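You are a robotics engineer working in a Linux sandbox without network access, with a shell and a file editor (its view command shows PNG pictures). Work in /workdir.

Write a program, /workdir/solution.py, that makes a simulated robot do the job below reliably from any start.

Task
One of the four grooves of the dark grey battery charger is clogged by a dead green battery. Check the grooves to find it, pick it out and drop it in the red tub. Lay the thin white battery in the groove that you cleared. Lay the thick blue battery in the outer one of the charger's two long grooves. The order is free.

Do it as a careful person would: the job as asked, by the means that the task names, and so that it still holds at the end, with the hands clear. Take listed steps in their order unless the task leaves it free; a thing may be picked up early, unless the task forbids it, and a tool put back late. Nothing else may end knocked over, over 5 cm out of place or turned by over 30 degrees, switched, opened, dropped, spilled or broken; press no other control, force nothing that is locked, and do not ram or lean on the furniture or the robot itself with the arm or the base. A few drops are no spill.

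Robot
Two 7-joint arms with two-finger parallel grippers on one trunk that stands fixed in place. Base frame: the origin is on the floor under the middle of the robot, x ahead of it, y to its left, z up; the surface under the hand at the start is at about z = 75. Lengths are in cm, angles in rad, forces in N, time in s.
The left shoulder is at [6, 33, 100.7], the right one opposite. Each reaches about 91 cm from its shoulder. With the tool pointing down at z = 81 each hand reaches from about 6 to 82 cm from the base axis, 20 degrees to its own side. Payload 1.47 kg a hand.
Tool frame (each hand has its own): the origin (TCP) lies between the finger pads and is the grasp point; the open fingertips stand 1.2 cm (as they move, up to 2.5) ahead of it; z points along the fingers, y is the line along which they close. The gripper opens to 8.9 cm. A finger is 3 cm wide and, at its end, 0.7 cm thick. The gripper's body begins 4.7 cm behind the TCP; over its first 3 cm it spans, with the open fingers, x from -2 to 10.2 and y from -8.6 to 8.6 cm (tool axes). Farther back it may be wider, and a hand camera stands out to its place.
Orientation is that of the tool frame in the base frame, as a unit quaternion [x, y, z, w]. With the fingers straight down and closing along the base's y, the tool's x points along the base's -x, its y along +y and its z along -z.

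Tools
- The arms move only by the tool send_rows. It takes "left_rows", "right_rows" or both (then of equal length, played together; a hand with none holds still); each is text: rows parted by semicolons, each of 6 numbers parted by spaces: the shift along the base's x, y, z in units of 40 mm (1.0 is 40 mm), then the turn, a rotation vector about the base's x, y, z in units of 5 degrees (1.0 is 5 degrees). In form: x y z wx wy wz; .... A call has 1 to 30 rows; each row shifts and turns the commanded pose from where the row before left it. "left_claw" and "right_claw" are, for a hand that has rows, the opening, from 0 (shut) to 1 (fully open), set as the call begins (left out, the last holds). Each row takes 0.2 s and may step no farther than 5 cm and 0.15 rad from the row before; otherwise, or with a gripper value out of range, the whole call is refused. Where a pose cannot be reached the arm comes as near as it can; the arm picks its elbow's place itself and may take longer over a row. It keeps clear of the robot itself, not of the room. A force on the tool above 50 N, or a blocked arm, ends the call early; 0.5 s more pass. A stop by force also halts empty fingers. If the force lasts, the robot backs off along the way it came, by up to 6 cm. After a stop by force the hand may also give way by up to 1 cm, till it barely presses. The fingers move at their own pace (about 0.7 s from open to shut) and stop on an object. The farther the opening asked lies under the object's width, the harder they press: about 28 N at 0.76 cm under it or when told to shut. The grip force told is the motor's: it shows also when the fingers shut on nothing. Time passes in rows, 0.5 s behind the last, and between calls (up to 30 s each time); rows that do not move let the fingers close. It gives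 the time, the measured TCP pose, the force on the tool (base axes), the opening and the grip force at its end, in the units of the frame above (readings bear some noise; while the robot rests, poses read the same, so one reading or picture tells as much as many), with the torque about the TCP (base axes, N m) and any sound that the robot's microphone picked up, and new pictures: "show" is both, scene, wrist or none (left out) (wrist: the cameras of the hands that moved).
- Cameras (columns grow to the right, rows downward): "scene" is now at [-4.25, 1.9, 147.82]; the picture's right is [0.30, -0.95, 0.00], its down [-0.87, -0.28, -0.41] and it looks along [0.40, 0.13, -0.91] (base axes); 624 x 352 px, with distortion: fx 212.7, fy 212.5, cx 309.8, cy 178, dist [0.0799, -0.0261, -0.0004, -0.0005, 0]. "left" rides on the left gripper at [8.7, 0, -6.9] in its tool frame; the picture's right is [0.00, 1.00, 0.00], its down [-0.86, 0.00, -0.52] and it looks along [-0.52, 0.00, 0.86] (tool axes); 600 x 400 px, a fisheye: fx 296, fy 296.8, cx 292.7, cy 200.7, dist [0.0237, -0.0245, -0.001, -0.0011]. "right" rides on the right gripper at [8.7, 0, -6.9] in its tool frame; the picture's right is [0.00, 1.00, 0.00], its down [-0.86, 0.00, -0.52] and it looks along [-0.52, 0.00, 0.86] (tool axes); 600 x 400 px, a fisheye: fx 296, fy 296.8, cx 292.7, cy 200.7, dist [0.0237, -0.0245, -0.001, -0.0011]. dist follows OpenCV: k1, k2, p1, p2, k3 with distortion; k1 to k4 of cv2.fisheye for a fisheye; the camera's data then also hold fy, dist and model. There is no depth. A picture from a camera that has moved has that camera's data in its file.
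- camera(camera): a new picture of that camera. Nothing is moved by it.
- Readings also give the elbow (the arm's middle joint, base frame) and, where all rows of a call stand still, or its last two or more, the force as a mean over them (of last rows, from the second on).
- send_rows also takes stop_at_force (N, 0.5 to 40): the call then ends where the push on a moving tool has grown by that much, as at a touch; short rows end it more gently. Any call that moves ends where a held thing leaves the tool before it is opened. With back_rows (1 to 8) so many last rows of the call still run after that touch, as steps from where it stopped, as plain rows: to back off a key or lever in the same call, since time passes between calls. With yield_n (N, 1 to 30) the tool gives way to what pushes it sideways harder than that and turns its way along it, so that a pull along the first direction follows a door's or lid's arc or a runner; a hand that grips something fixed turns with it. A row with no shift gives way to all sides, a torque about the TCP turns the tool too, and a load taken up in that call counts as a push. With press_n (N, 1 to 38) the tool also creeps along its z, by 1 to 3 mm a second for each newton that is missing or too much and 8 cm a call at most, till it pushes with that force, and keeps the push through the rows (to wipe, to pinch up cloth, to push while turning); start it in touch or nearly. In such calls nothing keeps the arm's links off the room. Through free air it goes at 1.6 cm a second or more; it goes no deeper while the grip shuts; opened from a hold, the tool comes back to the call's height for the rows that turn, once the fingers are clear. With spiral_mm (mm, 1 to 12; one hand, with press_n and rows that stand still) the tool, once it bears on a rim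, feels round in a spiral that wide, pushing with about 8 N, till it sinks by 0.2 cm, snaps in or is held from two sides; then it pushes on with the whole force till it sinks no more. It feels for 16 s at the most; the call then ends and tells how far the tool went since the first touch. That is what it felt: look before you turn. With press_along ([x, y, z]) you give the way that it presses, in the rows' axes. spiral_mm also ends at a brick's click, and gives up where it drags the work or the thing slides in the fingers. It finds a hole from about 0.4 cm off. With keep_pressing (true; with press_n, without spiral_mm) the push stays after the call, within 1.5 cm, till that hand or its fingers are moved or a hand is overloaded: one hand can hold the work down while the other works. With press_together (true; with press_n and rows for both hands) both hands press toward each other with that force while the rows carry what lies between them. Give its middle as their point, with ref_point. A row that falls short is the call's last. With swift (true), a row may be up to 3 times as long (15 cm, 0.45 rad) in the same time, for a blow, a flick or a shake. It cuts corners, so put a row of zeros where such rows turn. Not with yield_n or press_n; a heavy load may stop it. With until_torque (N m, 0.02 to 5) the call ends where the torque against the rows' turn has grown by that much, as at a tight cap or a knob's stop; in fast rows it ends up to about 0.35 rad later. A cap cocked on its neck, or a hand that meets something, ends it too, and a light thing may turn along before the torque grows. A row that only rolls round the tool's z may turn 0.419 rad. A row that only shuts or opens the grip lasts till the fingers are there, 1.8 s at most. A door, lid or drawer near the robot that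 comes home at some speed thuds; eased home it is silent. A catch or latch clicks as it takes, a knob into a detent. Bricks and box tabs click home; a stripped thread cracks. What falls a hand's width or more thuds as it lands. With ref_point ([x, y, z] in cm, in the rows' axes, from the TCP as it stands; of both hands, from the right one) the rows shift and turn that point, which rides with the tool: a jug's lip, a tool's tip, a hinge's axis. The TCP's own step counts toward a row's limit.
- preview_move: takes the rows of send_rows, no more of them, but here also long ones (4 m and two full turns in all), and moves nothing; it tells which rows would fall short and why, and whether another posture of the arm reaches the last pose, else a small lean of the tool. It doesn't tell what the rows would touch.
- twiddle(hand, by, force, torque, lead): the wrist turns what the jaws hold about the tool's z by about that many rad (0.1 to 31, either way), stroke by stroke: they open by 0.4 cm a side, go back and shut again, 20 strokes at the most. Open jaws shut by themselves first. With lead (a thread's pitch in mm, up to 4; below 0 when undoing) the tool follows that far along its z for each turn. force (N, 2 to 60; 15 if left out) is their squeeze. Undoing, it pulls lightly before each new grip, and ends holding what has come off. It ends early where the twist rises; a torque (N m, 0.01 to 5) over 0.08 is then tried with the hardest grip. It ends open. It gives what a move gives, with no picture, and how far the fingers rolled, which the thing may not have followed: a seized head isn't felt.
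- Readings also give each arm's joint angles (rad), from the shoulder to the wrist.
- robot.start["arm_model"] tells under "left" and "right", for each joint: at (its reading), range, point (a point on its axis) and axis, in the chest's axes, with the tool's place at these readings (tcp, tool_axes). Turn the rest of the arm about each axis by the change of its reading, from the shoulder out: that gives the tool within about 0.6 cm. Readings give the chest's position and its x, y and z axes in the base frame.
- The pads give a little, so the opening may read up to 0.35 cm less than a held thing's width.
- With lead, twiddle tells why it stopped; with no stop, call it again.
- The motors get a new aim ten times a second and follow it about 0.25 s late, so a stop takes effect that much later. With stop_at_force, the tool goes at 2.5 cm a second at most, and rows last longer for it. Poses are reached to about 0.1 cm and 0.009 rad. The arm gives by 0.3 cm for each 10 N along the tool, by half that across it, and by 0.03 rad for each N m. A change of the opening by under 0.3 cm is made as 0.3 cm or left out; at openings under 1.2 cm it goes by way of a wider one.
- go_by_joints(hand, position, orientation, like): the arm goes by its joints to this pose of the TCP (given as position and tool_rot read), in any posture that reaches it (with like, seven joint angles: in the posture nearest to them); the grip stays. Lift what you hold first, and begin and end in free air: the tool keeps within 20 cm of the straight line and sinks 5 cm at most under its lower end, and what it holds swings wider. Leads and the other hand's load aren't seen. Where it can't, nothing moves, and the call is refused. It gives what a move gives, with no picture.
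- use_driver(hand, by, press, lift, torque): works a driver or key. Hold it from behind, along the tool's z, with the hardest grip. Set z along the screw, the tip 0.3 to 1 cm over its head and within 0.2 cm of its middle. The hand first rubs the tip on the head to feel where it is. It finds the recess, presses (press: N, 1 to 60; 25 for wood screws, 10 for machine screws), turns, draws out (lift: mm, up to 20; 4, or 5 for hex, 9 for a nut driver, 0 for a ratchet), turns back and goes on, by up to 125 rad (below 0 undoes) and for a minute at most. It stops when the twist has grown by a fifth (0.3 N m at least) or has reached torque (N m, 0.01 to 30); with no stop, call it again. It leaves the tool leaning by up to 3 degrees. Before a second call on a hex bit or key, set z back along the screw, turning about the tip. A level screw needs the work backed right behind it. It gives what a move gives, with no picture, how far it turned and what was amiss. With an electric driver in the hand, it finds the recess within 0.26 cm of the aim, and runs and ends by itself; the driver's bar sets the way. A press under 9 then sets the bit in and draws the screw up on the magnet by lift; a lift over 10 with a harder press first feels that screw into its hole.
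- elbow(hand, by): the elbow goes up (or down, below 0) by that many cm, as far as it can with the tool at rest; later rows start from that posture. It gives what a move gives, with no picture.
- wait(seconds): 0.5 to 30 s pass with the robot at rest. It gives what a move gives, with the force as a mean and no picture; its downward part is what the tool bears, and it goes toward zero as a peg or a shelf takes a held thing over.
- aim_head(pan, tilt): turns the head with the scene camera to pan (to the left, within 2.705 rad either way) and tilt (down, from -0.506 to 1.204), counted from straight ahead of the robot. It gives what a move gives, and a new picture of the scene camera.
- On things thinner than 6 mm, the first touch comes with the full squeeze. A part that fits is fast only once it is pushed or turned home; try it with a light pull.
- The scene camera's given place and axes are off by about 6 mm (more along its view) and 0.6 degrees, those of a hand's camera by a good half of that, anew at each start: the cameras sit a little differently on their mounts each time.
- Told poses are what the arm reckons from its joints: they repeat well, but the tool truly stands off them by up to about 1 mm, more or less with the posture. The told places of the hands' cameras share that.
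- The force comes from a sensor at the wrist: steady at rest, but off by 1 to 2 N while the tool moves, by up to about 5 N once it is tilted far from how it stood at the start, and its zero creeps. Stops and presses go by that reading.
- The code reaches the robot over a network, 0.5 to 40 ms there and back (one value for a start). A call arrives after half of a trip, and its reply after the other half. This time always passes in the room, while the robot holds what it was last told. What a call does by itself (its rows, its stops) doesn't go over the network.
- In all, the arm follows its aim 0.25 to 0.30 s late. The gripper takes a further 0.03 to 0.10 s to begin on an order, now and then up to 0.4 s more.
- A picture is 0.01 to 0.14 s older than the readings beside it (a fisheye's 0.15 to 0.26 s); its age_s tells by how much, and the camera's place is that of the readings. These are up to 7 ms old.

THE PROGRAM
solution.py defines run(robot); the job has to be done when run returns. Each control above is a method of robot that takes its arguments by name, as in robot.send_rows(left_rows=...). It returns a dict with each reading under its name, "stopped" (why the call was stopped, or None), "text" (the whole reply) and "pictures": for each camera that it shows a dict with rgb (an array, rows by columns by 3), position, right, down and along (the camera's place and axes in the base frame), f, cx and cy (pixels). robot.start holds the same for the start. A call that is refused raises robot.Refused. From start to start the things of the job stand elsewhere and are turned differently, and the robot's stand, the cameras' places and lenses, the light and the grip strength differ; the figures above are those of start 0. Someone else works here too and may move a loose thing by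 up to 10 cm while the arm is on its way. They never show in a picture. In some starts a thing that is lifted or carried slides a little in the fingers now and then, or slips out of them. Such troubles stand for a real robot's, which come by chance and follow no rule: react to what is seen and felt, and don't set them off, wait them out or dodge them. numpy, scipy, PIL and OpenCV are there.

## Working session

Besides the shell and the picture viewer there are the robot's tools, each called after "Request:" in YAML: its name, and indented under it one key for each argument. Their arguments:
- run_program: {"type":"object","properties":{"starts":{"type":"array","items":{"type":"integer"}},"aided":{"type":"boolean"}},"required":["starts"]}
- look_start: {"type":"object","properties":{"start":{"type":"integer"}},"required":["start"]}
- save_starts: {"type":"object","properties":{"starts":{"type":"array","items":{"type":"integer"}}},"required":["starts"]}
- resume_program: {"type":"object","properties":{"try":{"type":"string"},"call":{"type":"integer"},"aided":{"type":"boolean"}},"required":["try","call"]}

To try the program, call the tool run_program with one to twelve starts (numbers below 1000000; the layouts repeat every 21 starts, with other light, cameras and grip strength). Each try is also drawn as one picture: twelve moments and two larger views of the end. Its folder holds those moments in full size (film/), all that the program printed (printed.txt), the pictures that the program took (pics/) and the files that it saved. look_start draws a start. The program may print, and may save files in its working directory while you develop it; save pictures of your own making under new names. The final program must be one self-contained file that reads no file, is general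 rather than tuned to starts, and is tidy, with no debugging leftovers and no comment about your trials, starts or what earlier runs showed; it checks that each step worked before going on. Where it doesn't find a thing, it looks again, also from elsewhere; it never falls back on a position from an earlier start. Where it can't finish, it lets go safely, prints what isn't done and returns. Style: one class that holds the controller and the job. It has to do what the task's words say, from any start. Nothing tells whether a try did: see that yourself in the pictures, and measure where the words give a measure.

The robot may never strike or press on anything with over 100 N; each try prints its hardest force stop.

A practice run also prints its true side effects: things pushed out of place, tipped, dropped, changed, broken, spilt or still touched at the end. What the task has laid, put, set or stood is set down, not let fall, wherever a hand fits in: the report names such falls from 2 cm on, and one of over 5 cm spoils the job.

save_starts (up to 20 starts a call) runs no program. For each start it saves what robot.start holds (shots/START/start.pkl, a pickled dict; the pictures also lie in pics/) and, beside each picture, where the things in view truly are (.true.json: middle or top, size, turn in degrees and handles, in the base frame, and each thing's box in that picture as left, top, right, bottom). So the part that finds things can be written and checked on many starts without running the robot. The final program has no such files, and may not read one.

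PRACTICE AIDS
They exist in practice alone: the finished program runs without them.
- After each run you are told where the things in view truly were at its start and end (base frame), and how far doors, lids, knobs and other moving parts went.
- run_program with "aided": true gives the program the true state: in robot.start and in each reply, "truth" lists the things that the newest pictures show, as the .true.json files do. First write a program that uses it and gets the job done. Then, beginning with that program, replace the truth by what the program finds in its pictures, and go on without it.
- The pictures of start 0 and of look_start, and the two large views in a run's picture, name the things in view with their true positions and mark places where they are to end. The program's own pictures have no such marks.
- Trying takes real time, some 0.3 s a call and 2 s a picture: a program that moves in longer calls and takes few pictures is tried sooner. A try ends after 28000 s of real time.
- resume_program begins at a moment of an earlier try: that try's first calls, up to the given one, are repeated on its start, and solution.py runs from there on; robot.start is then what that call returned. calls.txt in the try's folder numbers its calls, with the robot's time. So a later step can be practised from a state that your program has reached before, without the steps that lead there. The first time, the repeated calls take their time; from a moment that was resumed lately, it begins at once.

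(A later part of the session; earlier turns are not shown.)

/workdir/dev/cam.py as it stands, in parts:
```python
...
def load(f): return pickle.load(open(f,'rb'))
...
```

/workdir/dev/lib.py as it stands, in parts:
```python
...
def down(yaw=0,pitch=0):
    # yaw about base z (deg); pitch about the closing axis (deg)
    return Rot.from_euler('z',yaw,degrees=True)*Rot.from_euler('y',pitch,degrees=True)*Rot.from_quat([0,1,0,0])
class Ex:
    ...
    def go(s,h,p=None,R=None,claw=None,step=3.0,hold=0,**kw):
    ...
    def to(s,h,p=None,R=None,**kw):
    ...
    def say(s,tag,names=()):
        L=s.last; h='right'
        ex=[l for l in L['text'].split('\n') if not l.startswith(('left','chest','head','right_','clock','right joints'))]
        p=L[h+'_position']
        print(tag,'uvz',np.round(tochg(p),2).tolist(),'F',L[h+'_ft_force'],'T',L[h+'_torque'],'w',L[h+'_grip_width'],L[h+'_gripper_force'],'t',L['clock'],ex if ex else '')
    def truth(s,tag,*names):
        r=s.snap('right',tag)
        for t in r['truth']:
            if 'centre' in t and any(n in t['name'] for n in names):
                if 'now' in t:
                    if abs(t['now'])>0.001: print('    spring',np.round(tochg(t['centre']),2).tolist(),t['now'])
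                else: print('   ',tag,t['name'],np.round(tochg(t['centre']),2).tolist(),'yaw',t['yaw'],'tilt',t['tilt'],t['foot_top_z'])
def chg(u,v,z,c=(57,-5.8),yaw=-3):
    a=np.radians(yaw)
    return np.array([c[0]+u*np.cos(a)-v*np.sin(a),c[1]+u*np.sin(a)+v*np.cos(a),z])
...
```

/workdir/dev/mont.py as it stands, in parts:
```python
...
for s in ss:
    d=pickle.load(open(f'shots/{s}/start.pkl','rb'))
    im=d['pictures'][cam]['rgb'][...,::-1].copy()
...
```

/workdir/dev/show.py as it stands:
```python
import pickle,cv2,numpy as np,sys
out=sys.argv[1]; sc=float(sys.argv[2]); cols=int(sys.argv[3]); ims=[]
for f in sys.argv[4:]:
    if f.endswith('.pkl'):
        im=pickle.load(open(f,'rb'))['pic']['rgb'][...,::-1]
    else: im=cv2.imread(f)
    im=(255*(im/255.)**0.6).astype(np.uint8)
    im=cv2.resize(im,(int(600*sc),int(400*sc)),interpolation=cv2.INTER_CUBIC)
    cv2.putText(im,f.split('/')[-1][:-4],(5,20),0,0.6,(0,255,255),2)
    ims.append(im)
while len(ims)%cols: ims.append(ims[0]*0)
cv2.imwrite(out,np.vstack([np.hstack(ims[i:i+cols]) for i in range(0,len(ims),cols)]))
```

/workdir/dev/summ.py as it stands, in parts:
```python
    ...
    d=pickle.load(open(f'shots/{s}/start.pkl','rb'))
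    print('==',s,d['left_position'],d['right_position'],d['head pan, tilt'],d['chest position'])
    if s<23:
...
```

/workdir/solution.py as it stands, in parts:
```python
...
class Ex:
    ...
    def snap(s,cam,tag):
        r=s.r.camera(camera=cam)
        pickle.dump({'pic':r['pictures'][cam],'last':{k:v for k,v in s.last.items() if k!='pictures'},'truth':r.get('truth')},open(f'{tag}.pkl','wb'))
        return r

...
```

Request:
run_program:
  starts: [0]
  aided: true

```text
start 0: the program crashed; ended at 154 s after 96 calls; force stops 0; side effects: none; picture: runs/005_start0/film.png
truly, at the start (base frame, cm): alkaline AAA battery middle [60.0, -12.0, 78.1], turned 2.0 degrees; tub for used batteries top [26.8, 35.6, 75.2], turned 158.0 degrees; rechargeable AAA battery middle [39.5, -19.1, 75.5], turned 112.0 degrees; charger's right small bay top [59.9, -11.7, 76.8], turned -93.0 degrees; lithium battery middle [32.0, 2.1, 75.8], turned -119.0 degrees; charger's left big bay top [59.5, -0.2, 76.8], turned -93.0 degrees; battery spring middle [54.9, 10.6, 77.7], slid to -0.0 (shut 0.0, open 0.3); battery tester middle [56.0, 8.8, 76.7], turned -86.0 degrees; battery spring middle [56.1, -4.1, 77.7], slid to -0.0 (shut 0.0, open 0.3); battery charger middle [57.0, -5.8, 76.7], turned -93.0 degrees; tray for rechargeables middle [60.0, -25.0, 75.7], turned -94.0 degrees; tub for used batteries middle [26.8, 35.6, 78.5], turned 158.0 degrees; eraser middle [71.0, 9.5, 75.6], turned -65.0 degrees; tray for lithium batteries middle [70.5, -24.0, 75.9], turned -87.0 degrees
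truly, at the end (base frame, cm): alkaline AAA battery middle [60.0, -12.1, 78.1], turned 3.0 degrees; tub for used batteries top [26.8, 35.6, 75.2], turned 158.0 degrees; rechargeable AAA battery middle [39.5, -19.1, 75.5], turned 112.0 degrees; charger's right small bay top [59.9, -11.7, 76.8], turned -93.0 degrees; lithium battery middle [32.0, 2.1, 75.8], turned -119.0 degrees; charger's left big bay top [59.5, -0.2, 76.8], turned -93.0 degrees; battery spring middle [56.1, -4.1, 77.7], slid to -0.0 (shut 0.0, open 0.3); battery spring middle [56.3, -0.1, 77.7], slid to -0.0 (shut 0.0, open 0.3); battery charger middle [57.0, -5.8, 76.7], turned -93.0 degrees; battery spring middle [58.0, -8.1, 77.4], slid to -0.0 (shut 0.0, open 0.3); battery spring middle [57.8, -11.6, 77.4], slid to -0.0 (shut 0.0, open 0.3); battery spring middle [57.2, 6.8, 77.4], slid to -0.0 (shut 0.0, open 0.3); battery tester middle [56.0, 8.8, 76.7], turned -86.0 degrees; battery spring middle [54.9, 10.6, 77.7], slid to -0.0 (shut 0.0, open 0.3); eraser middle [71.0, 9.5, 75.6], turned -65.0 degrees; battery charger cord middle [76.4, -3.9, 75.8]
truly, parts that move: battery spring slides from 0 (shut) to 3 (open) mm: -0 at the start, -0 to -0 on the way, -0 at the end
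0.0 22.1 t 119.8 ["stopped in row 19 (right hand): the force on the tool changed by as much as was asked; the commanded pose now lies on the row's line, as far along as the tool got"]
     rest uvz [0.01, -2.19, 80.25] F [-0.1, -0.1, 0.7] T [-0.02, -0.02, -0.01] w 0.0 22.2 t 120.8 
big rim uvz [2.51, 2.63, 80.35] F [-0.1, -0.1, 0.7] T [0.01, 0.0, 0.0] w 0.0 22.4 t 128.4 ["stopped in row 22 (right hand): the force on the tool changed by as much as was asked; the commanded pose now lies on the row's line, as far along as the tool got"]
     rest uvz [2.52, 2.64, 80.35] F [-0.4, -0.1, 0.5] T [0.01, -0.03, -0.01] w 0.0 22.9 t 129.4 
big + wall uvz [6.5, 1.73, 80.8] F [0.2, 0.5, 0.6] T [-0.04, 0.02, -0.01] w 0.0 22.1 t 136.0 ["stopped in row 17 (right hand): the force on the tool changed by as much as was asked; the commanded pose now lies on the row's line, as far along as the tool got"]
     rest uvz [6.5, 1.73, 80.81] F [-0.1, 0.3, 0.4] T [-0.04, 0.01, 0.0] w 0.0 22.9 t 137.0 
big - wall uvz [-3.22, 1.74, 80.74] F [-0.2, 0.1, 0.6] T [-0.01, -0.04, 0.0] w 0.0 21.7 t 144.4 ["stopped in row 19 (right hand): the force on the tool changed by as much as was asked; the commanded pose now lies on the row's line, as far along as the tool got"]
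     rest uvz [-3.22, 1.75, 80.74] F [-0.4, -0.2, 0.6] T [0.01, -0.04, -0.01] w 0.0 22.1 t 145.4 
big plate uvz [-2.01, 1.71, 80.84] F [0.1, -0.3, 0.4] T [0.05, 0.03, -0.01] w 0.0 22.2 t 152.0 ["stopped in row 17 (right hand): the force on the tool changed by as much as was asked; the commanded pose now lies on the row's line, as far along as the tool got"]
     rest uvz [-2.0, 1.71, 80.84] F [-0.2, -0.4, 0.4] T [0.04, -0.01, -0.01] w 0.0 22.3 t 153.0 
    end alkaline AAA battery [3.33, -6.13, 78.1] yaw 3.0 tilt 5 [77.5, 78.7]
    end battery charger [0.0, 0.0, 76.7] yaw -93.0 tilt 0 [75.0, 78.4]
Traceback (most recent call last):
  File "solution.py", line 82, in run
    e.truth('end','charger','alkaline')
    ~~~~~~~^^^^^^^^^^^^^^^^^^^^^^^^^^^^
  File "solution.py", line 51, in truth
    else: print('   ',tag,t['name'],np.round(tochg(t['centre']),2).tolist(),'yaw',t['yaw'],'tilt',t['tilt'],t['foot_top_z'])
                                                                                  ~^^^^^^^
KeyError: 'yaw'
```

```bash
cd /workdir; grep -v '^  ' runs/005_start0/printed.txt | sed 's/ T \[.*\] w/ w/; s/\["stopped.*/S/' | head -18; sed -i "s/                else: print('   ',tag/                elif 'yaw' in t: print('   ',tag/" dev/lib.py; sed -i "s/ex if ex else '')/[x[:70] for x in ex] if ex else '')/" dev/lib.py
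```

```text
table 0.00 uvz [-11.73, -4.83, 77.4] F [0.0, 0.2, 0.4] w 0.0 19.5 t 12.3 S
table 1.05 uvz [-11.77, -4.82, 77.5] F [-0.1, 0.0, 0.6] w 1.08 0.0 t 21.3 S
table 1.65 uvz [-11.75, -4.86, 77.52] F [-0.1, 0.2, 0.4] w 1.6 0.1 t 30.1 S
table 2.60 uvz [-11.77, -4.78, 77.51] F [0.1, 0.1, 0.6] w 2.59 0.1 t 39.3 S
table 3.60 uvz [-11.79, -4.79, 77.43] F [0.1, 0.0, 0.4] w 3.6 0.1 t 48.0 S
table 5.00 uvz [-11.77, -4.82, 77.3] F [-0.1, 0.2, 0.7] w 5.0 0.5 t 56.9 S
table 8.90 uvz [-11.76, -4.81, 76.24] F [-0.1, -0.1, 0.6] w 8.87 0.1 t 66.3 S
display uvz [-4.18, -2.04, 79.3] F [0.4, 0.3, 0.7] w 0.0 22.4 t 78.1 S
deck uvz [2.55, -0.28, 79.9] F [-0.4, 0.0, 0.6] w 0.0 22.5 t 86.6 S
small rim uvz [3.22, -2.88, 79.93] F [0.1, 0.1, 0.8] w 0.0 22.7 t 94.7 S
small + wall uvz [6.6, -2.18, 80.23] F [0.1, 0.2, 0.6] w 0.0 22.8 t 103.2 S
small - wall uvz [-1.21, -2.2, 80.15] F [-0.2, 0.2, 0.9] w 0.0 21.3 t 111.8 S
small plate uvz [0.01, -2.19, 80.25] F [0.0, 0.1, 0.8] w 0.0 22.1 t 119.8 S
big rim uvz [2.51, 2.63, 80.35] F [-0.1, -0.1, 0.7] w 0.0 22.4 t 128.4 S
big + wall uvz [6.5, 1.73, 80.8] F [0.2, 0.5, 0.6] w 0.0 22.1 t 136.0 S
big - wall uvz [-3.22, 1.74, 80.74] F [-0.2, 0.1, 0.6] w 0.0 21.7 t 144.4 S
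big plate uvz [-2.01, 1.71, 80.84] F [0.1, -0.3, 0.4] w 0.0 22.2 t 152.0 S
Traceback (most recent call last):
```

```bash
cd /workdir; cat >> dev/lib.py <<'E'
def pick(e,c,yaw,off,depth,w,tag=None):
    H='right'; R=down(yaw); d=np.array([np.cos(np.radians(yaw)),np.sin(np.radians(yaw)),0])
    p=np.array(c)+d*off; z=c[2]-depth+2.5
    e.to(H,[p[0],p[1],88],R,claw=(w+1.6)/8.9)
    e.to(H,[p[0],p[1],z+1],R); e.to(H,[p[0],p[1],z],R,hold=1)
    e.go(H,claw=0,hold=4); e.say('gripped')
    if tag: e.truth(tag+'0','AAA','lithium b')
    e.to(H,[p[0],p[1],88],R); e.say('lifted')
def at(e,u,v,z,a,M,**kw):
    R=down(-3,-a); e.to('right',chg(u,v,z)-R.apply(M),R,**kw)
E
cat dev/lib.py > solution.py; cat >> solution.py <<'E'
def run(robot):
    e=Ex(robot); H='right'
    e.to('left',[30,50,112])
    pick(e,[60,-12,78.1],2,0,0.4,1.05,'g'); e.truth('g1','alkaline','charger')
    e.to(H,[45,0,92],down(-3)); e.to(H,[26.8,35.6,92],down(20)); e.to(H,[26.8,35.6,81],down(20),stop_at_force=5); e.say('tub')
    e.go(H,claw=0.25,hold=4); e.say('dropped'); e.to(H,[26.8,35.6,92]); e.truth('g2','alkaline','tub')
    e.to(H,[39.5,-19,92],down(-60)); e.to(H,[39.5,-19,92],down(-160));
    pick(e,[39.5,-19.1,75.5],112-360,1.0,0.25,1.05,'w')
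    e.to(H,[45,-15,88],down(-120)); e.to(H,[55,-12,88],down(-3)); e.truth('w1','rechargeable A')
    M=[3.225,0,2.275]; v=-5.72
    at(e,1.5,v,79.5,15,M,hold=1); e.truth('w2','rechargeable A')
    at(e,1.5,v,77.45,15,M,step=0.5,hold=2); e.say('in'); e.truth('w3','rechargeable A','spring','charger')
    for u in (1.3,1.2,1.1,1.0,0.9):
        at(e,u,v,77.45,15,M,hold=3); e.say('push %.2f'%u); e.truth('w4','spring','charger')
    for a,z in ((12,77.5),(9,77.55),(6,77.65)):
        at(e,0.9,v,z,a,M,hold=3); e.say('tilt %d'%a); e.truth('w5_%d'%a,'rechargeable A','spring')
    e.go(H,claw=0.22,hold=4); e.say('open'); e.truth('w6','rechargeable A','spring')
    e.to(H,chg(3.5,v,82.5),down(-3),claw=0.22); e.go(H,claw=0,hold=3); e.truth('w7','rechargeable A','spring')
    e.to(H,chg(3.5,v,81.3)); e.go(H,chg(3.5,v,79.8),step=0.08,stop_at_force=10); e.say('press')
    e.to(H,chg(5,v,86)); e.truth('w8','rechargeable A','spring','charger')
E
```

```text
(no output)
```

Request:
run_program:
  starts: [0]
  aided: true

```text
start 0: the program ran to its end; ended at 79 s after 60 calls; force stops 0; side effects: none; picture: runs/006_start0/film.png
truly, at the start (base frame, cm): alkaline AAA battery middle [60.0, -12.0, 78.1], turned 2.0 degrees; tub for used batteries top [26.8, 35.6, 75.2], turned 158.0 degrees; rechargeable AAA battery middle [39.5, -19.1, 75.5], turned 112.0 degrees; charger's right small bay top [59.9, -11.7, 76.8], turned -93.0 degrees; lithium battery middle [32.0, 2.1, 75.8], turned -119.0 degrees; charger's left big bay top [59.5, -0.2, 76.8], turned -93.0 degrees; battery spring middle [54.9, 10.6, 77.7], slid to -0.0 (shut 0.0, open 0.3); battery tester middle [56.0, 8.8, 76.7], turned -86.0 degrees; battery spring middle [56.1, -4.1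, 77.7], slid to -0.0 (shut 0.0, open 0.3); battery charger middle [57.0, -5.8, 76.7], turned -93.0 degrees; tray for rechargeables middle [60.0, -25.0, 75.7], turned -94.0 degrees; tub for used batteries middle [26.8, 35.6, 78.5], turned 158.0 degrees; eraser middle [71.0, 9.5, 75.6], turned -65.0 degrees; tray for lithium batteries middle [70.5, -24.0, 75.9], turned -87.0 degrees
truly, at the end (base frame, cm): alkaline AAA battery middle [26.9, 35.6, 75.7], turned 20.0 degrees; tub for used batteries top [26.8, 35.6, 75.2], turned 158.0 degrees; rechargeable AAA battery middle [59.8, -11.6, 77.3], turned -4.0 degrees; charger's right small bay top [59.7, -11.7, 76.8], turned -94.0 degrees; lithium battery middle [32.0, 2.1, 75.8], turned -119.0 degrees; charger's left big bay top [59.4, -0.3, 76.8], turned -94.0 degrees; battery spring middle [57.4, -11.5, 77.4], slid to 0.18 (shut 0.0, open 0.3); battery spring middle [57.8, -8.1, 77.4], slid to -0.0 (shut 0.0, open 0.3); battery charger middle [56.9, -5.8, 76.7], turned -94.0 degrees; battery spring middle [56.0, -4.0, 77.7], slid to -0.0 (shut 0.0, open 0.3); battery spring middle [56.3, 0.0, 77.7], slid to -0.0 (shut 0.0, open 0.3); tray for rechargeables middle [60.0, -25.0, 75.7], turned -94.0 degrees; tray for lithium batteries middle [70.5, -24.0, 75.9], turned -87.0 degrees; battery charger cord middle [76.3, -4.0, 75.8]; battery spring middle [57.2, 6.8, 77.4], slid to -0.0 (shut 0.0, open 0.3); battery tester middle [56.0, 8.8, 76.7], turned -86.0 degrees
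truly, parts that move: battery spring slides from 0 (shut) to 3 (open) mm: -0 at the start, -0 to 1.9 on the way, -0 at the end
lt 0 [85.2, 86.3]
    w2 rechargeable AAA battery [3.7, -5.61, 80.1] yaw -3.0 tilt 15 [79.0, 81.2]
in uvz [4.05, -5.61, 80.44] F [0.0, 0.1, 0.8] T [0.0, 0.05, -0.02] w 1.04 27.6 t 57.7 
    w3 rechargeable AAA battery [3.7, -5.61, 78.0] yaw -3.0 tilt 15 [77.0, 79.1]
    w3 battery charger [0.0, 0.0, 76.7] yaw -93.0 tilt 0 [75.0, 78.4]
push 1.30 uvz [3.85, -5.67, 80.46] F [0.0, -0.1, 0.7] T [0.03, 0.04, -0.01] w 1.04 27.9 t 59.1 
    w4 battery charger [0.0, 0.0, 76.7] yaw -93.0 tilt 0 [75.0, 78.4]
push 1.20 uvz [3.76, -5.62, 80.47] F [0.2, 0.0, 0.7] T [0.01, 0.01, -0.02] w 1.04 27.5 t 60.4 
    w4 battery charger [0.0, 0.0, 76.7] yaw -93.0 tilt 0 [75.0, 78.4]
push 1.10 uvz [3.7, -5.65, 80.5] F [1.5, 0.3, 1.0] T [0.0, 0.02, -0.02] w 1.04 28.0 t 61.8 
    spring [1.0, -5.76, 77.4] 0.05
    w4 battery charger [0.0, 0.0, 76.7] yaw -93.0 tilt 0 [75.0, 78.4]
push 1.00 uvz [3.61, -5.6, 80.49] F [1.6, -0.8, 0.8] T [0.02, -0.04, 0.02] w 1.04 27.4 t 63.2 
    spring [0.9, -5.76, 77.4] 0.14
    w4 battery charger [0.0, 0.0, 76.7] yaw -93.0 tilt 0 [75.0, 78.4]
push 0.90 uvz [3.48, -5.66, 80.53] F [1.5, -0.1, 1.3] T [0.04, 0.0, -0.02] w 1.04 28.4 t 64.5 
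    spring [0.8, -5.77, 77.4] 0.11
    w4 battery charger [-0.1, -0.01, 76.7] yaw -94.0 tilt 0 [75.0, 78.4]
tilt 12 uvz [3.68, -5.65, 80.38] F [1.7, 0.1, 1.1] T [0.0, 0.05, -0.02] w 1.04 27.9 t 65.9 
    w5_12 rechargeable AAA battery [3.2, -5.64, 78.0] yaw -3.0 tilt 12 [77.0, 78.9]
    spring [0.8, -5.77, 77.4] 0.07
tilt 9 uvz [3.74, -5.69, 80.23] F [1.5, -0.6, 0.3] T [0.01, -0.03, 0.01] w 1.04 28.1 t 67.3 
    w5_9 rechargeable AAA battery [3.1, -5.65, 77.9] yaw -3.0 tilt 9 [77.0, 78.7]
    spring [0.7, -5.77, 77.4] 0.12
tilt 6 uvz [3.86, -5.61, 80.25] F [-0.5, 0.1, 0.8] T [-0.05, 0.03, -0.02] w 1.04 27.9 t 68.6 
    w5_6 rechargeable AAA battery [3.1, -5.65, 77.9] yaw -3.0 tilt 6 [77.2, 78.7]
    spring [0.7, -5.77, 77.4] 0.11
open uvz [3.86, -5.61, 80.25] F [0.2, 0.2, 0.5] T [-0.02, 0.03, -0.01] w 1.93 0.1 t 70.4 
    w6 rechargeable AAA battery [3.19, -5.54, 78.0] yaw -3.0 tilt 7 [77.2, 78.8]
    spring [0.8, -5.77, 77.4] 0.07
    w7 rechargeable AAA battery [3.19, -5.54, 78.0] yaw -3.0 tilt 7 [77.2, 78.8]
    spring [0.8, -5.77, 77.4] 0.07
press uvz [3.53, -5.54, 80.2] F [-2.0, -0.6, 7.0] T [-0.05, 0.17, 0.0] w 0.0 21.7 t 77.8 
    w8 rechargeable AAA battery [3.1, -5.65, 77.3] yaw -4.0 tilt 2 [76.8, 77.8]
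    spring [0.7, -5.67, 77.4] 0.18
    w8 battery charger [-0.1, -0.01, 76.7] yaw -94.0 tilt 0 [75.0, 78.4]
```

```bash
cd /workdir; head -22 runs/006_start0/printed.txt | cut -c1-150; R=runs/006_start0; python3 dev/show.py dev/v2.png 1.05 3 $R/g0.pkl $R/g1.pkl $R/w1.pkl $R/w3.pkl $R/w6.pkl $R/w8.pkl
```

```text
gripped uvz [3.33, -5.99, 80.12] F [-0.1, -0.1, 0.1] T [0.01, 0.0, 0.0] w 1.01 27.9 t 9.8 
    g0 alkaline AAA battery [3.32, -6.03, 78.1] yaw 2.0 tilt 2 [77.6, 78.7]
    g0 rechargeable AAA battery [-16.78, -14.2, 75.5] yaw 112.0 tilt 0 [75.0, 76.0]
    g0 lithium battery [-25.38, 6.58, 75.8] yaw -119.0 tilt 0 [75.0, 76.6]
    g0 tray for lithium batteries [14.43, -17.47, 75.9] yaw -87.0 tilt 0 [75.0, 76.8]
lifted uvz [3.36, -6.05, 88.0] F [0.3, 0.1, -0.5] T [-0.01, 0.05, 0.01] w 1.01 27.8 t 10.9 
    g1 alkaline AAA battery [3.42, -6.03, 86.0] yaw 2.0 tilt 2 [85.4, 86.6]
    g1 battery charger [0.0, 0.0, 76.7] yaw -93.0 tilt 0 [75.0, 78.4]
SHORT [26.8 35.6 92. ] [27.1  34.37 91.91]
tub uvz [-32.25, 39.77, 80.98] F [0.2, 0.1, 0.0] T [0.0, 0.03, 0.01] w 1.01 27.8 t 24.1 
dropped uvz [-32.23, 39.77, 80.98] F [0.1, 0.2, 0.2] T [-0.01, 0.02, 0.0] w 2.2 0.1 t 25.8 
SHORT [26.8 35.6 92. ] [26.72 35.12 89.46]
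    g2 alkaline AAA battery [-32.23, 39.77, 75.7] yaw 20.0 tilt 0 [75.2, 76.2]
    g2 tub for used batteries [-32.33, 39.76, 78.5] yaw 158.0 tilt 0 [75.0, 82.0]
gripped uvz [-17.31, -13.34, 77.78] F [-0.1, 0.3, 0.4] T [-0.03, -0.01, 0.01] w 1.04 27.7 t 44.5 
    w0 alkaline AAA battery [-32.23, 39.77, 75.7] yaw 20.0 tilt 0 [75.2, 76.2]
    w0 rechargeable AAA battery [-16.88, -14.2, 75.5] yaw 112.0 tilt 0 [75.0, 76.0]
    w0 lithium battery [-25.38, 6.58, 75.8] yaw -119.0 tilt 0 [75.0, 76.6]
    w0 tray for lithium batteries [14.43, -17.47, 75.9] yaw -87.0 tilt 0 [75.0, 76.8]
lifted uvz [-17.34, -13.38, 87.94] F [0.3, 0.5, -0.2] T [-0.07, 0.05, 0.01] w 1.04 27.8 t 45.9 
    w1 rechargeable AAA battery [-2.58, -6.24, 85.8] yaw -3.0 tilt 0 [85.2, 86.3]
    w2 rechargeable AAA battery [3.7, -5.61, 80.1] yaw -3.0 tilt 15 [79.0, 81.2]
```

View /workdir/dev/v2.png

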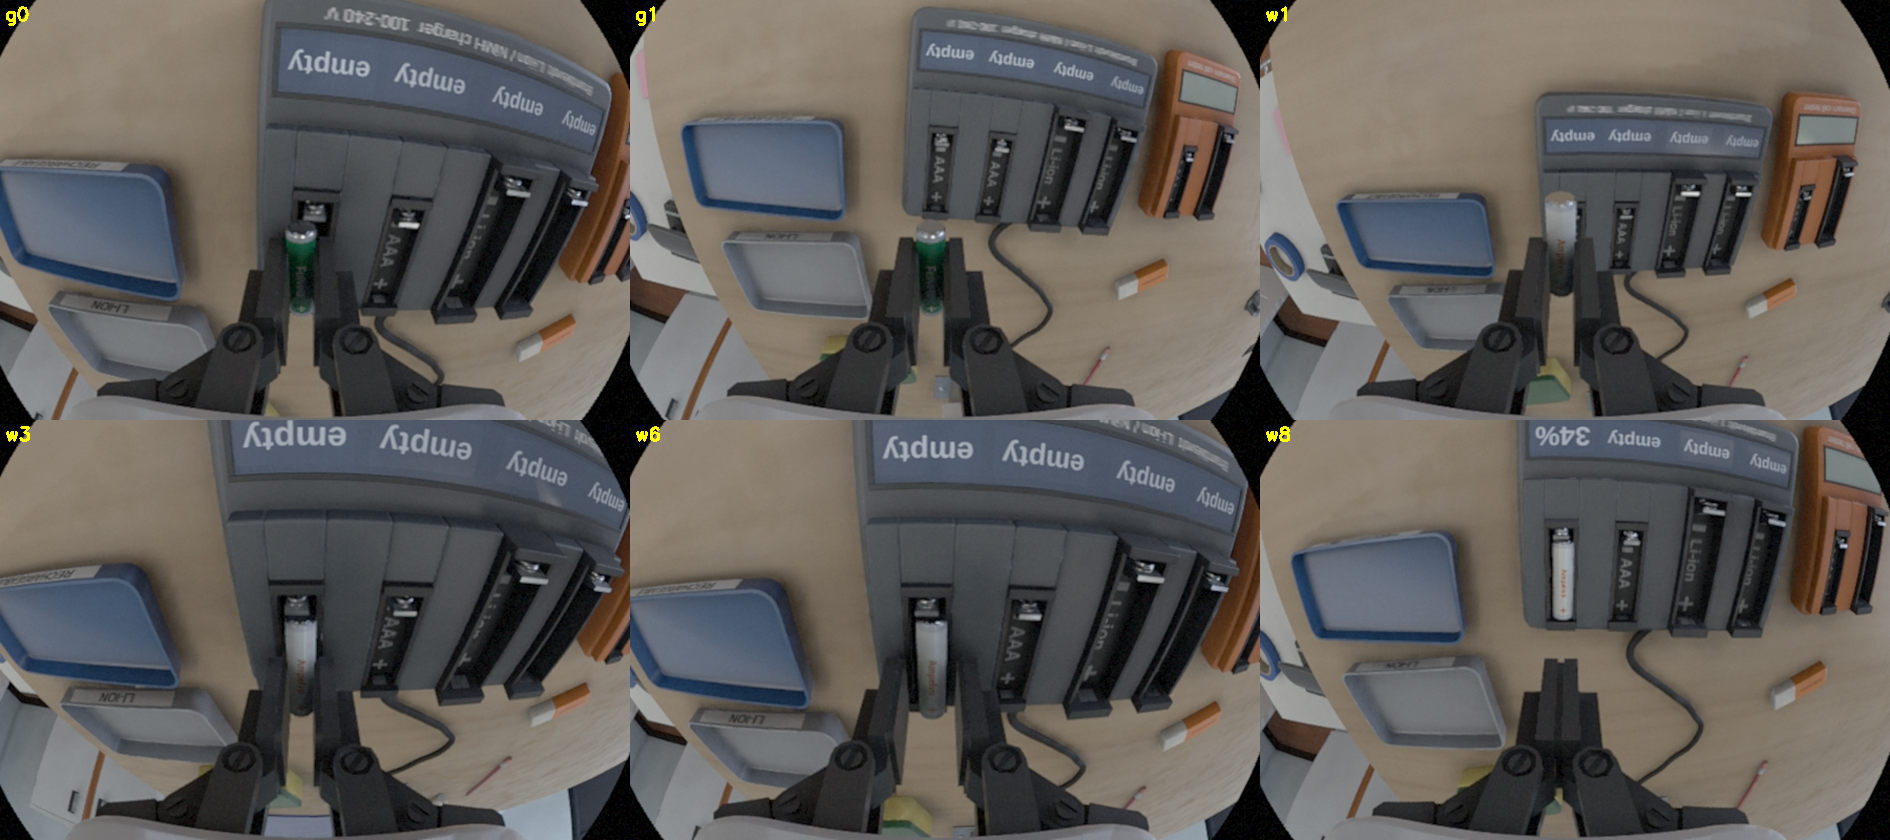

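```bash
cd /workdir; python3 - <<'E'
import pickle,numpy as np
keys={}
for s in range(40):
    d=pickle.load(open(f'shots/{s}/start.pkl','rb'))
    p=d['right_position']; az=np.degrees(np.arctan2(p[1]+33,p[0]-6))
    print(s,round(az),d['right_joint angles'][6],d['left_joint angles'][6],round(d['pictures']['right']['f']),end=' | ')
    keys[d['left_position'][0],d['left_position'][1]]=s
open('dev/keys.py','w').write('KEYS='+repr(keys)+'\n')
E
cat > dev/lib2.py <<'E'
import numpy as np, pickle, math
from scipy.spatial.transform import Rotation as Rot
DOWN=Rot.from_quat([0,1,0,0])
def att(yaw,pitch=0): return Rot.from_euler('ZY',[yaw,pitch],degrees=True)*DOWN
def hd(yaw): return np.array([np.cos(np.radians(yaw)),np.sin(np.radians(yaw)),0])
def wrap(a,c=0): return (a-c+180)%360-180+c
class Ex:
    def __init__(s,robot):
        s.r=robot; s.L=robot.start; s.T={}; s.note(robot.start); s.n=0
    def note(s,r):
        for t in r.get('truth',[]):
            if 'yaw' in t and 'centre' in t: s.T[t['name']]=t
        s.springs=[t['now'] for t in r.get('truth',[]) if 'now' in t and abs(t['now'])>0.005]
    def az(s,p): return np.degrees(np.arctan2(p[1]+33,p[0]-6))
    def pose(s):
        p=np.array(s.L['right_position']); R=Rot.from_quat(s.L['right_tool_rot'])
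        y,pi,_=(R*DOWN.inv()).as_euler('ZYX',degrees=True)
        return p,R,wrap(y,s.az(p)-180-np.degrees(s.L['right_joint angles'][6])),pi
    def move(s,p=None,yaw=None,pitch=None,step=3.,claw=None,hold=0,**kw):
        p0,R0,y0,pi0=s.pose()
        p=p0 if p is None else np.array(p,float); yaw=y0 if yaw is None else yaw; pitch=pi0 if pitch is None else pitch
        for tr in range(4):
            p0,R0,y0,pi0=s.pose()
            n=max(1,math.ceil(max(np.linalg.norm(p-p0)/step,np.hypot(yaw-y0,pitch-pi0)/7.5)))
            rows=[]
            for k in range(1,n+1):
                R=att(y0+(yaw-y0)*k/n,pi0+(pitch-pi0)*k/n)
                rows.append(' '.join('%.5f'%v for v in [*((p-p0)/4/n),*((R*R0.inv()).as_rotvec(degrees=True)/5)])); R0=R
            rows+=['0 0 0 0 0 0']*hold
            a={} if claw is None else {'right_claw':claw}
            s.L=s.r.send_rows(right_rows=';'.join(rows[:30]),**a,**kw)
            if s.L['stopped']:
                if 'stop_at_force' not in kw: print('   STOP',s.L['stopped'])
                return False
            p1,_,y1,pi1=s.pose()
            if np.linalg.norm(p1-p)<0.25 and abs(y1-yaw)<1.5 and abs(pi1-pitch)<1.5: return True
        print('   SHORT',np.round(p,1),yaw,pitch,np.round(p1,1),round(y1),[l[:150] for l in s.L['text'].split('\n') if 'reach' in l]); return False
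    def claw(s,w,n=4):
        s.L=s.r.send_rows(right_rows=';'.join(['0 0 0 0 0 0']*n),right_claw=min(1,w/8.9))
    def snap(s,tag):
        r=s.r.camera(camera='right'); s.note(r); s.n+=1
        pickle.dump({'pic':r['pictures']['right'],'last':{k:v for k,v in s.L.items() if k!='pictures'},'truth':r.get('truth')},open(f'{s.n:02d}_{tag}.pkl','wb'))
    def park(s):
        d=(np.array([22,62,112])-s.L['left_position'])/4/16
        s.L=s.r.send_rows(left_rows=';'.join(['%.4f %.4f %.4f 0 0 0'%tuple(d)]*16))
    def C(s): t=s.T['battery charger']; return np.array(t['centre']),t['yaw']+90
    def chg(s,u,v,z):
        c,y=s.C(); p=c+u*hd(y)+v*hd(y+90); p[2]=z; return p
    def uvz(s,p):
        c,y=s.C(); d=np.array(p)-c; return np.round([d@hd(y),d@hd(y+90),p[2]],2).tolist()
    def rel(s,name):
        t=s.T[name]; p,R,y,pi=s.pose()
        return np.round(R.inv().apply(t['centre']-p),2).tolist(),round(wrap(t['yaw']-y)),t['tilt']
    def st(s,name): t=s.T[name]; return s.uvz(t['centre']),'yaw',wrap(t['yaw']-s.C()[1]),'tilt',t['tilt'],'spr',s.springs
    def F(s): return s.L['right_ft_force']
E
cat dev/keys.py dev/lib2.py > solution.py; cat >> solution.py <<'E'
G,W,B='alkaline AAA battery','rechargeable AAA battery','lithium battery'
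def pick(e,name,off,depth,w):
    for i in range(3):
        t=e.T[name]; c=np.array(t['centre']); yaw=wrap(t['yaw'],e.az(c)-170)
        p=e.pose()[0]; e.move([p[0],p[1],88],pitch=0)
        p=c+hd(yaw)*off
        e.move([*(c+hd(yaw)*4)[:2],88],yaw,0,claw=(w+1.6)/8.9); e.move([*(c+hd(yaw)*4)[:2],82.5],hold=1); e.snap('look_'+name[:3])
        if np.linalg.norm(e.T[name]['centre']-c)>0.3: print('   MOVED',name,c,e.T[name]['centre']); continue
        z=c[2]-depth+2.5
        e.move([p[0],p[1],z+2]); e.move([p[0],p[1],z],step=1,hold=1); e.claw(0)
        e.move([p[0],p[1],82.5],hold=1); e.snap('held_'+name[:3]); print(name[:4],'held',e.rel(name),e.L['right_grip_width'],e.L['right_gripper_force'])
        if e.L['right_grip_width']>0.5: return
def run(robot):
    e=Ex(robot); s=KEYS[tuple(robot.start['left_position'][:2])]
    e.park()
    e.move([50,-10,108],-20,20); e.snap('over')
    c,y=e.C()
    e.move(e.chg(4,0,88),y,10,hold=1); e.snap('c0')
    e.move(e.chg(1,-3,88),y-90,10,hold=1); e.snap('c1')
    e.move(e.chg(-3,0,88),y-180,10,hold=1); e.snap('c2')
    pick(e,G,0,0.4,1.05)
    e.move([*e.pose()[0][:2],88]); t=np.array(e.T['tub for used batteries']['centre']); az=e.az(t)
    far=np.hypot(t[0]-6,t[1]+33); pit=float(np.clip((far-66)*2.5,0,40))
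    e.move([t[0],t[1],88],az-180,pit,hold=1); e.snap('tub'); print('  at tub',e.rel(G),np.array(e.T['tub for used batteries']['centre'])-t)
    t=np.array(e.T['tub for used batteries']['centre'])
    tip=att(az-180,pit).apply([0,0,2.2])
    e.move(np.array([t[0],t[1],86])-tip);e.move(np.array([t[0],t[1],78.5])-tip,stop_at_force=4); e.claw(2); e.move(np.array([t[0],t[1],86])-tip,hold=1); e.snap('tubbed')
    print('  green',np.round(e.T[G]['centre']-t,1),'tub',np.round(e.T['tub for used batteries']['centre']-t,1),'pit',pit)
    du=[-0.45,-0.3,-0.2,-0.1,0,0.1,0.2,0.3,-0.15,0.05,0.15,-0.05][s%12]
    for name,L,D,v,rim,uc in ((W,4.45,1.05,-5.72,77.53,3.2),(B,6.5,1.65,5.72,77.95,2.2)):
        pick(e,name,0,0.25,D)
        y=e.C()[1]; e.move(e.chg(uc,v,83),y,0,hold=1); e.snap('above'); r=e.rel(name); print('  above',r)
        e.move(e.chg(uc+du,v,81.8)); e.move(e.chg(uc+du,v,81.7),hold=1)
        e.move(e.chg(uc+du,v,rim+2.4),step=0.1,stop_at_force=4); e.snap('down'); print('  du',du,'down',e.uvz(e.pose()[0]),e.st(name))
        e.claw(D+0.8); e.snap('open'); print('  open',e.st(name))
        e.move(e.chg(uc,v,82.3)); e.claw(0); e.move(e.chg(uc,v,76.8+D+2.4+1.0));
        e.move(e.chg(uc,v,76.8+D+2.4-0.6),step=0.1,stop_at_force=12); z=e.pose()[0][2]; F=e.F()
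        e.move(e.chg(6,v,84),hold=1); e.snap('end'); print('  END',name[:4],round(z,2),F,e.st(name),e.C())
    if s%2==0: return
    for name,L,D,v,rim,uc in ((W,4.45,1.05,-5.72,77.53,3.2),(B,6.5,1.65,5.72,77.95,2.2)):
        e.move(e.chg(uc,v,83),claw=(D+0.7)/8.9); e.move(e.chg(uc,v,rim+3)); e.move(e.chg(uc,v,rim+2.2),step=0.1,stop_at_force=3); e.move(e.pose()[0]+[0,0,0.03]); e.claw(0); w=e.L['right_grip_width']
        e.move(e.chg(uc,v,rim+3.8),step=0.3,hold=1); e.snap('pull'); print('  PULL',name[:4],w,e.L['right_grip_width'],e.st(name),e.T['battery charger']['foot_top_z']); e.claw(D+0.7); e.move(e.chg(uc,v,84))
E
```

```text
0 23 -2.438 -2.606 296 | 1 21 -2.405 -2.459 296 | 2 31 -2.412 -2.573 296 | 3 17 -2.428 -2.578 296 | 4 -8 2.77 -2.443 296 | 5 -2 2.672 -2.442 296 | 6 23 -2.44 -2.707 296 | 7 17 -2.293 -2.707 296 | 8 17 -2.431 -2.47 296 | 9 13 -2.429 -2.478 296 | 10 19 -2.424 -2.457 296 | 11 -5 2.597 -2.456 296 | 12 27 -2.405 -2.459 296 | 13 16 -2.426 -2.464 296 | 14 10 -2.347 -2.463 296 | 15 29 -2.403 -2.702 296 | 16 12 -2.424 -2.522 296 | 17 13 -2.433 -2.456 296 | 18 24 -2.438 -2.459 296 | 19 30 -2.403 -2.461 296 | 20 27 -2.41 -2.602 296 | 21 21 -2.419 -2.695 296 | 22 23 -2.402 -2.578 296 | 23 26 -2.405 -2.683 296 | 24 28 -2.407 -2.702 296 | 25 -8 2.717 -2.463 296 | 26 7 -2.407 -2.302 296 | 27 33 -2.442 -2.649 296 | 28 21 -2.433 -2.44 296 | 29 1 2.691 -2.45 296 | 30 16 -2.421 -2.464 296 | 31 14 -2.419 -2.47 296 | 32 4 -2.463 -2.419 296 | 33 17 -2.423 -2.449 296 | 34 1 -2.733 -2.506 296 | 35 17 -2.433 -2.616 296 | 36 30 -2.379 -2.41 296 | 37 16 -2.436 -2.47 296 | 38 19 -2.417 -2.512 296 | 39 27 -2.412 -2.47 296 | 
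```

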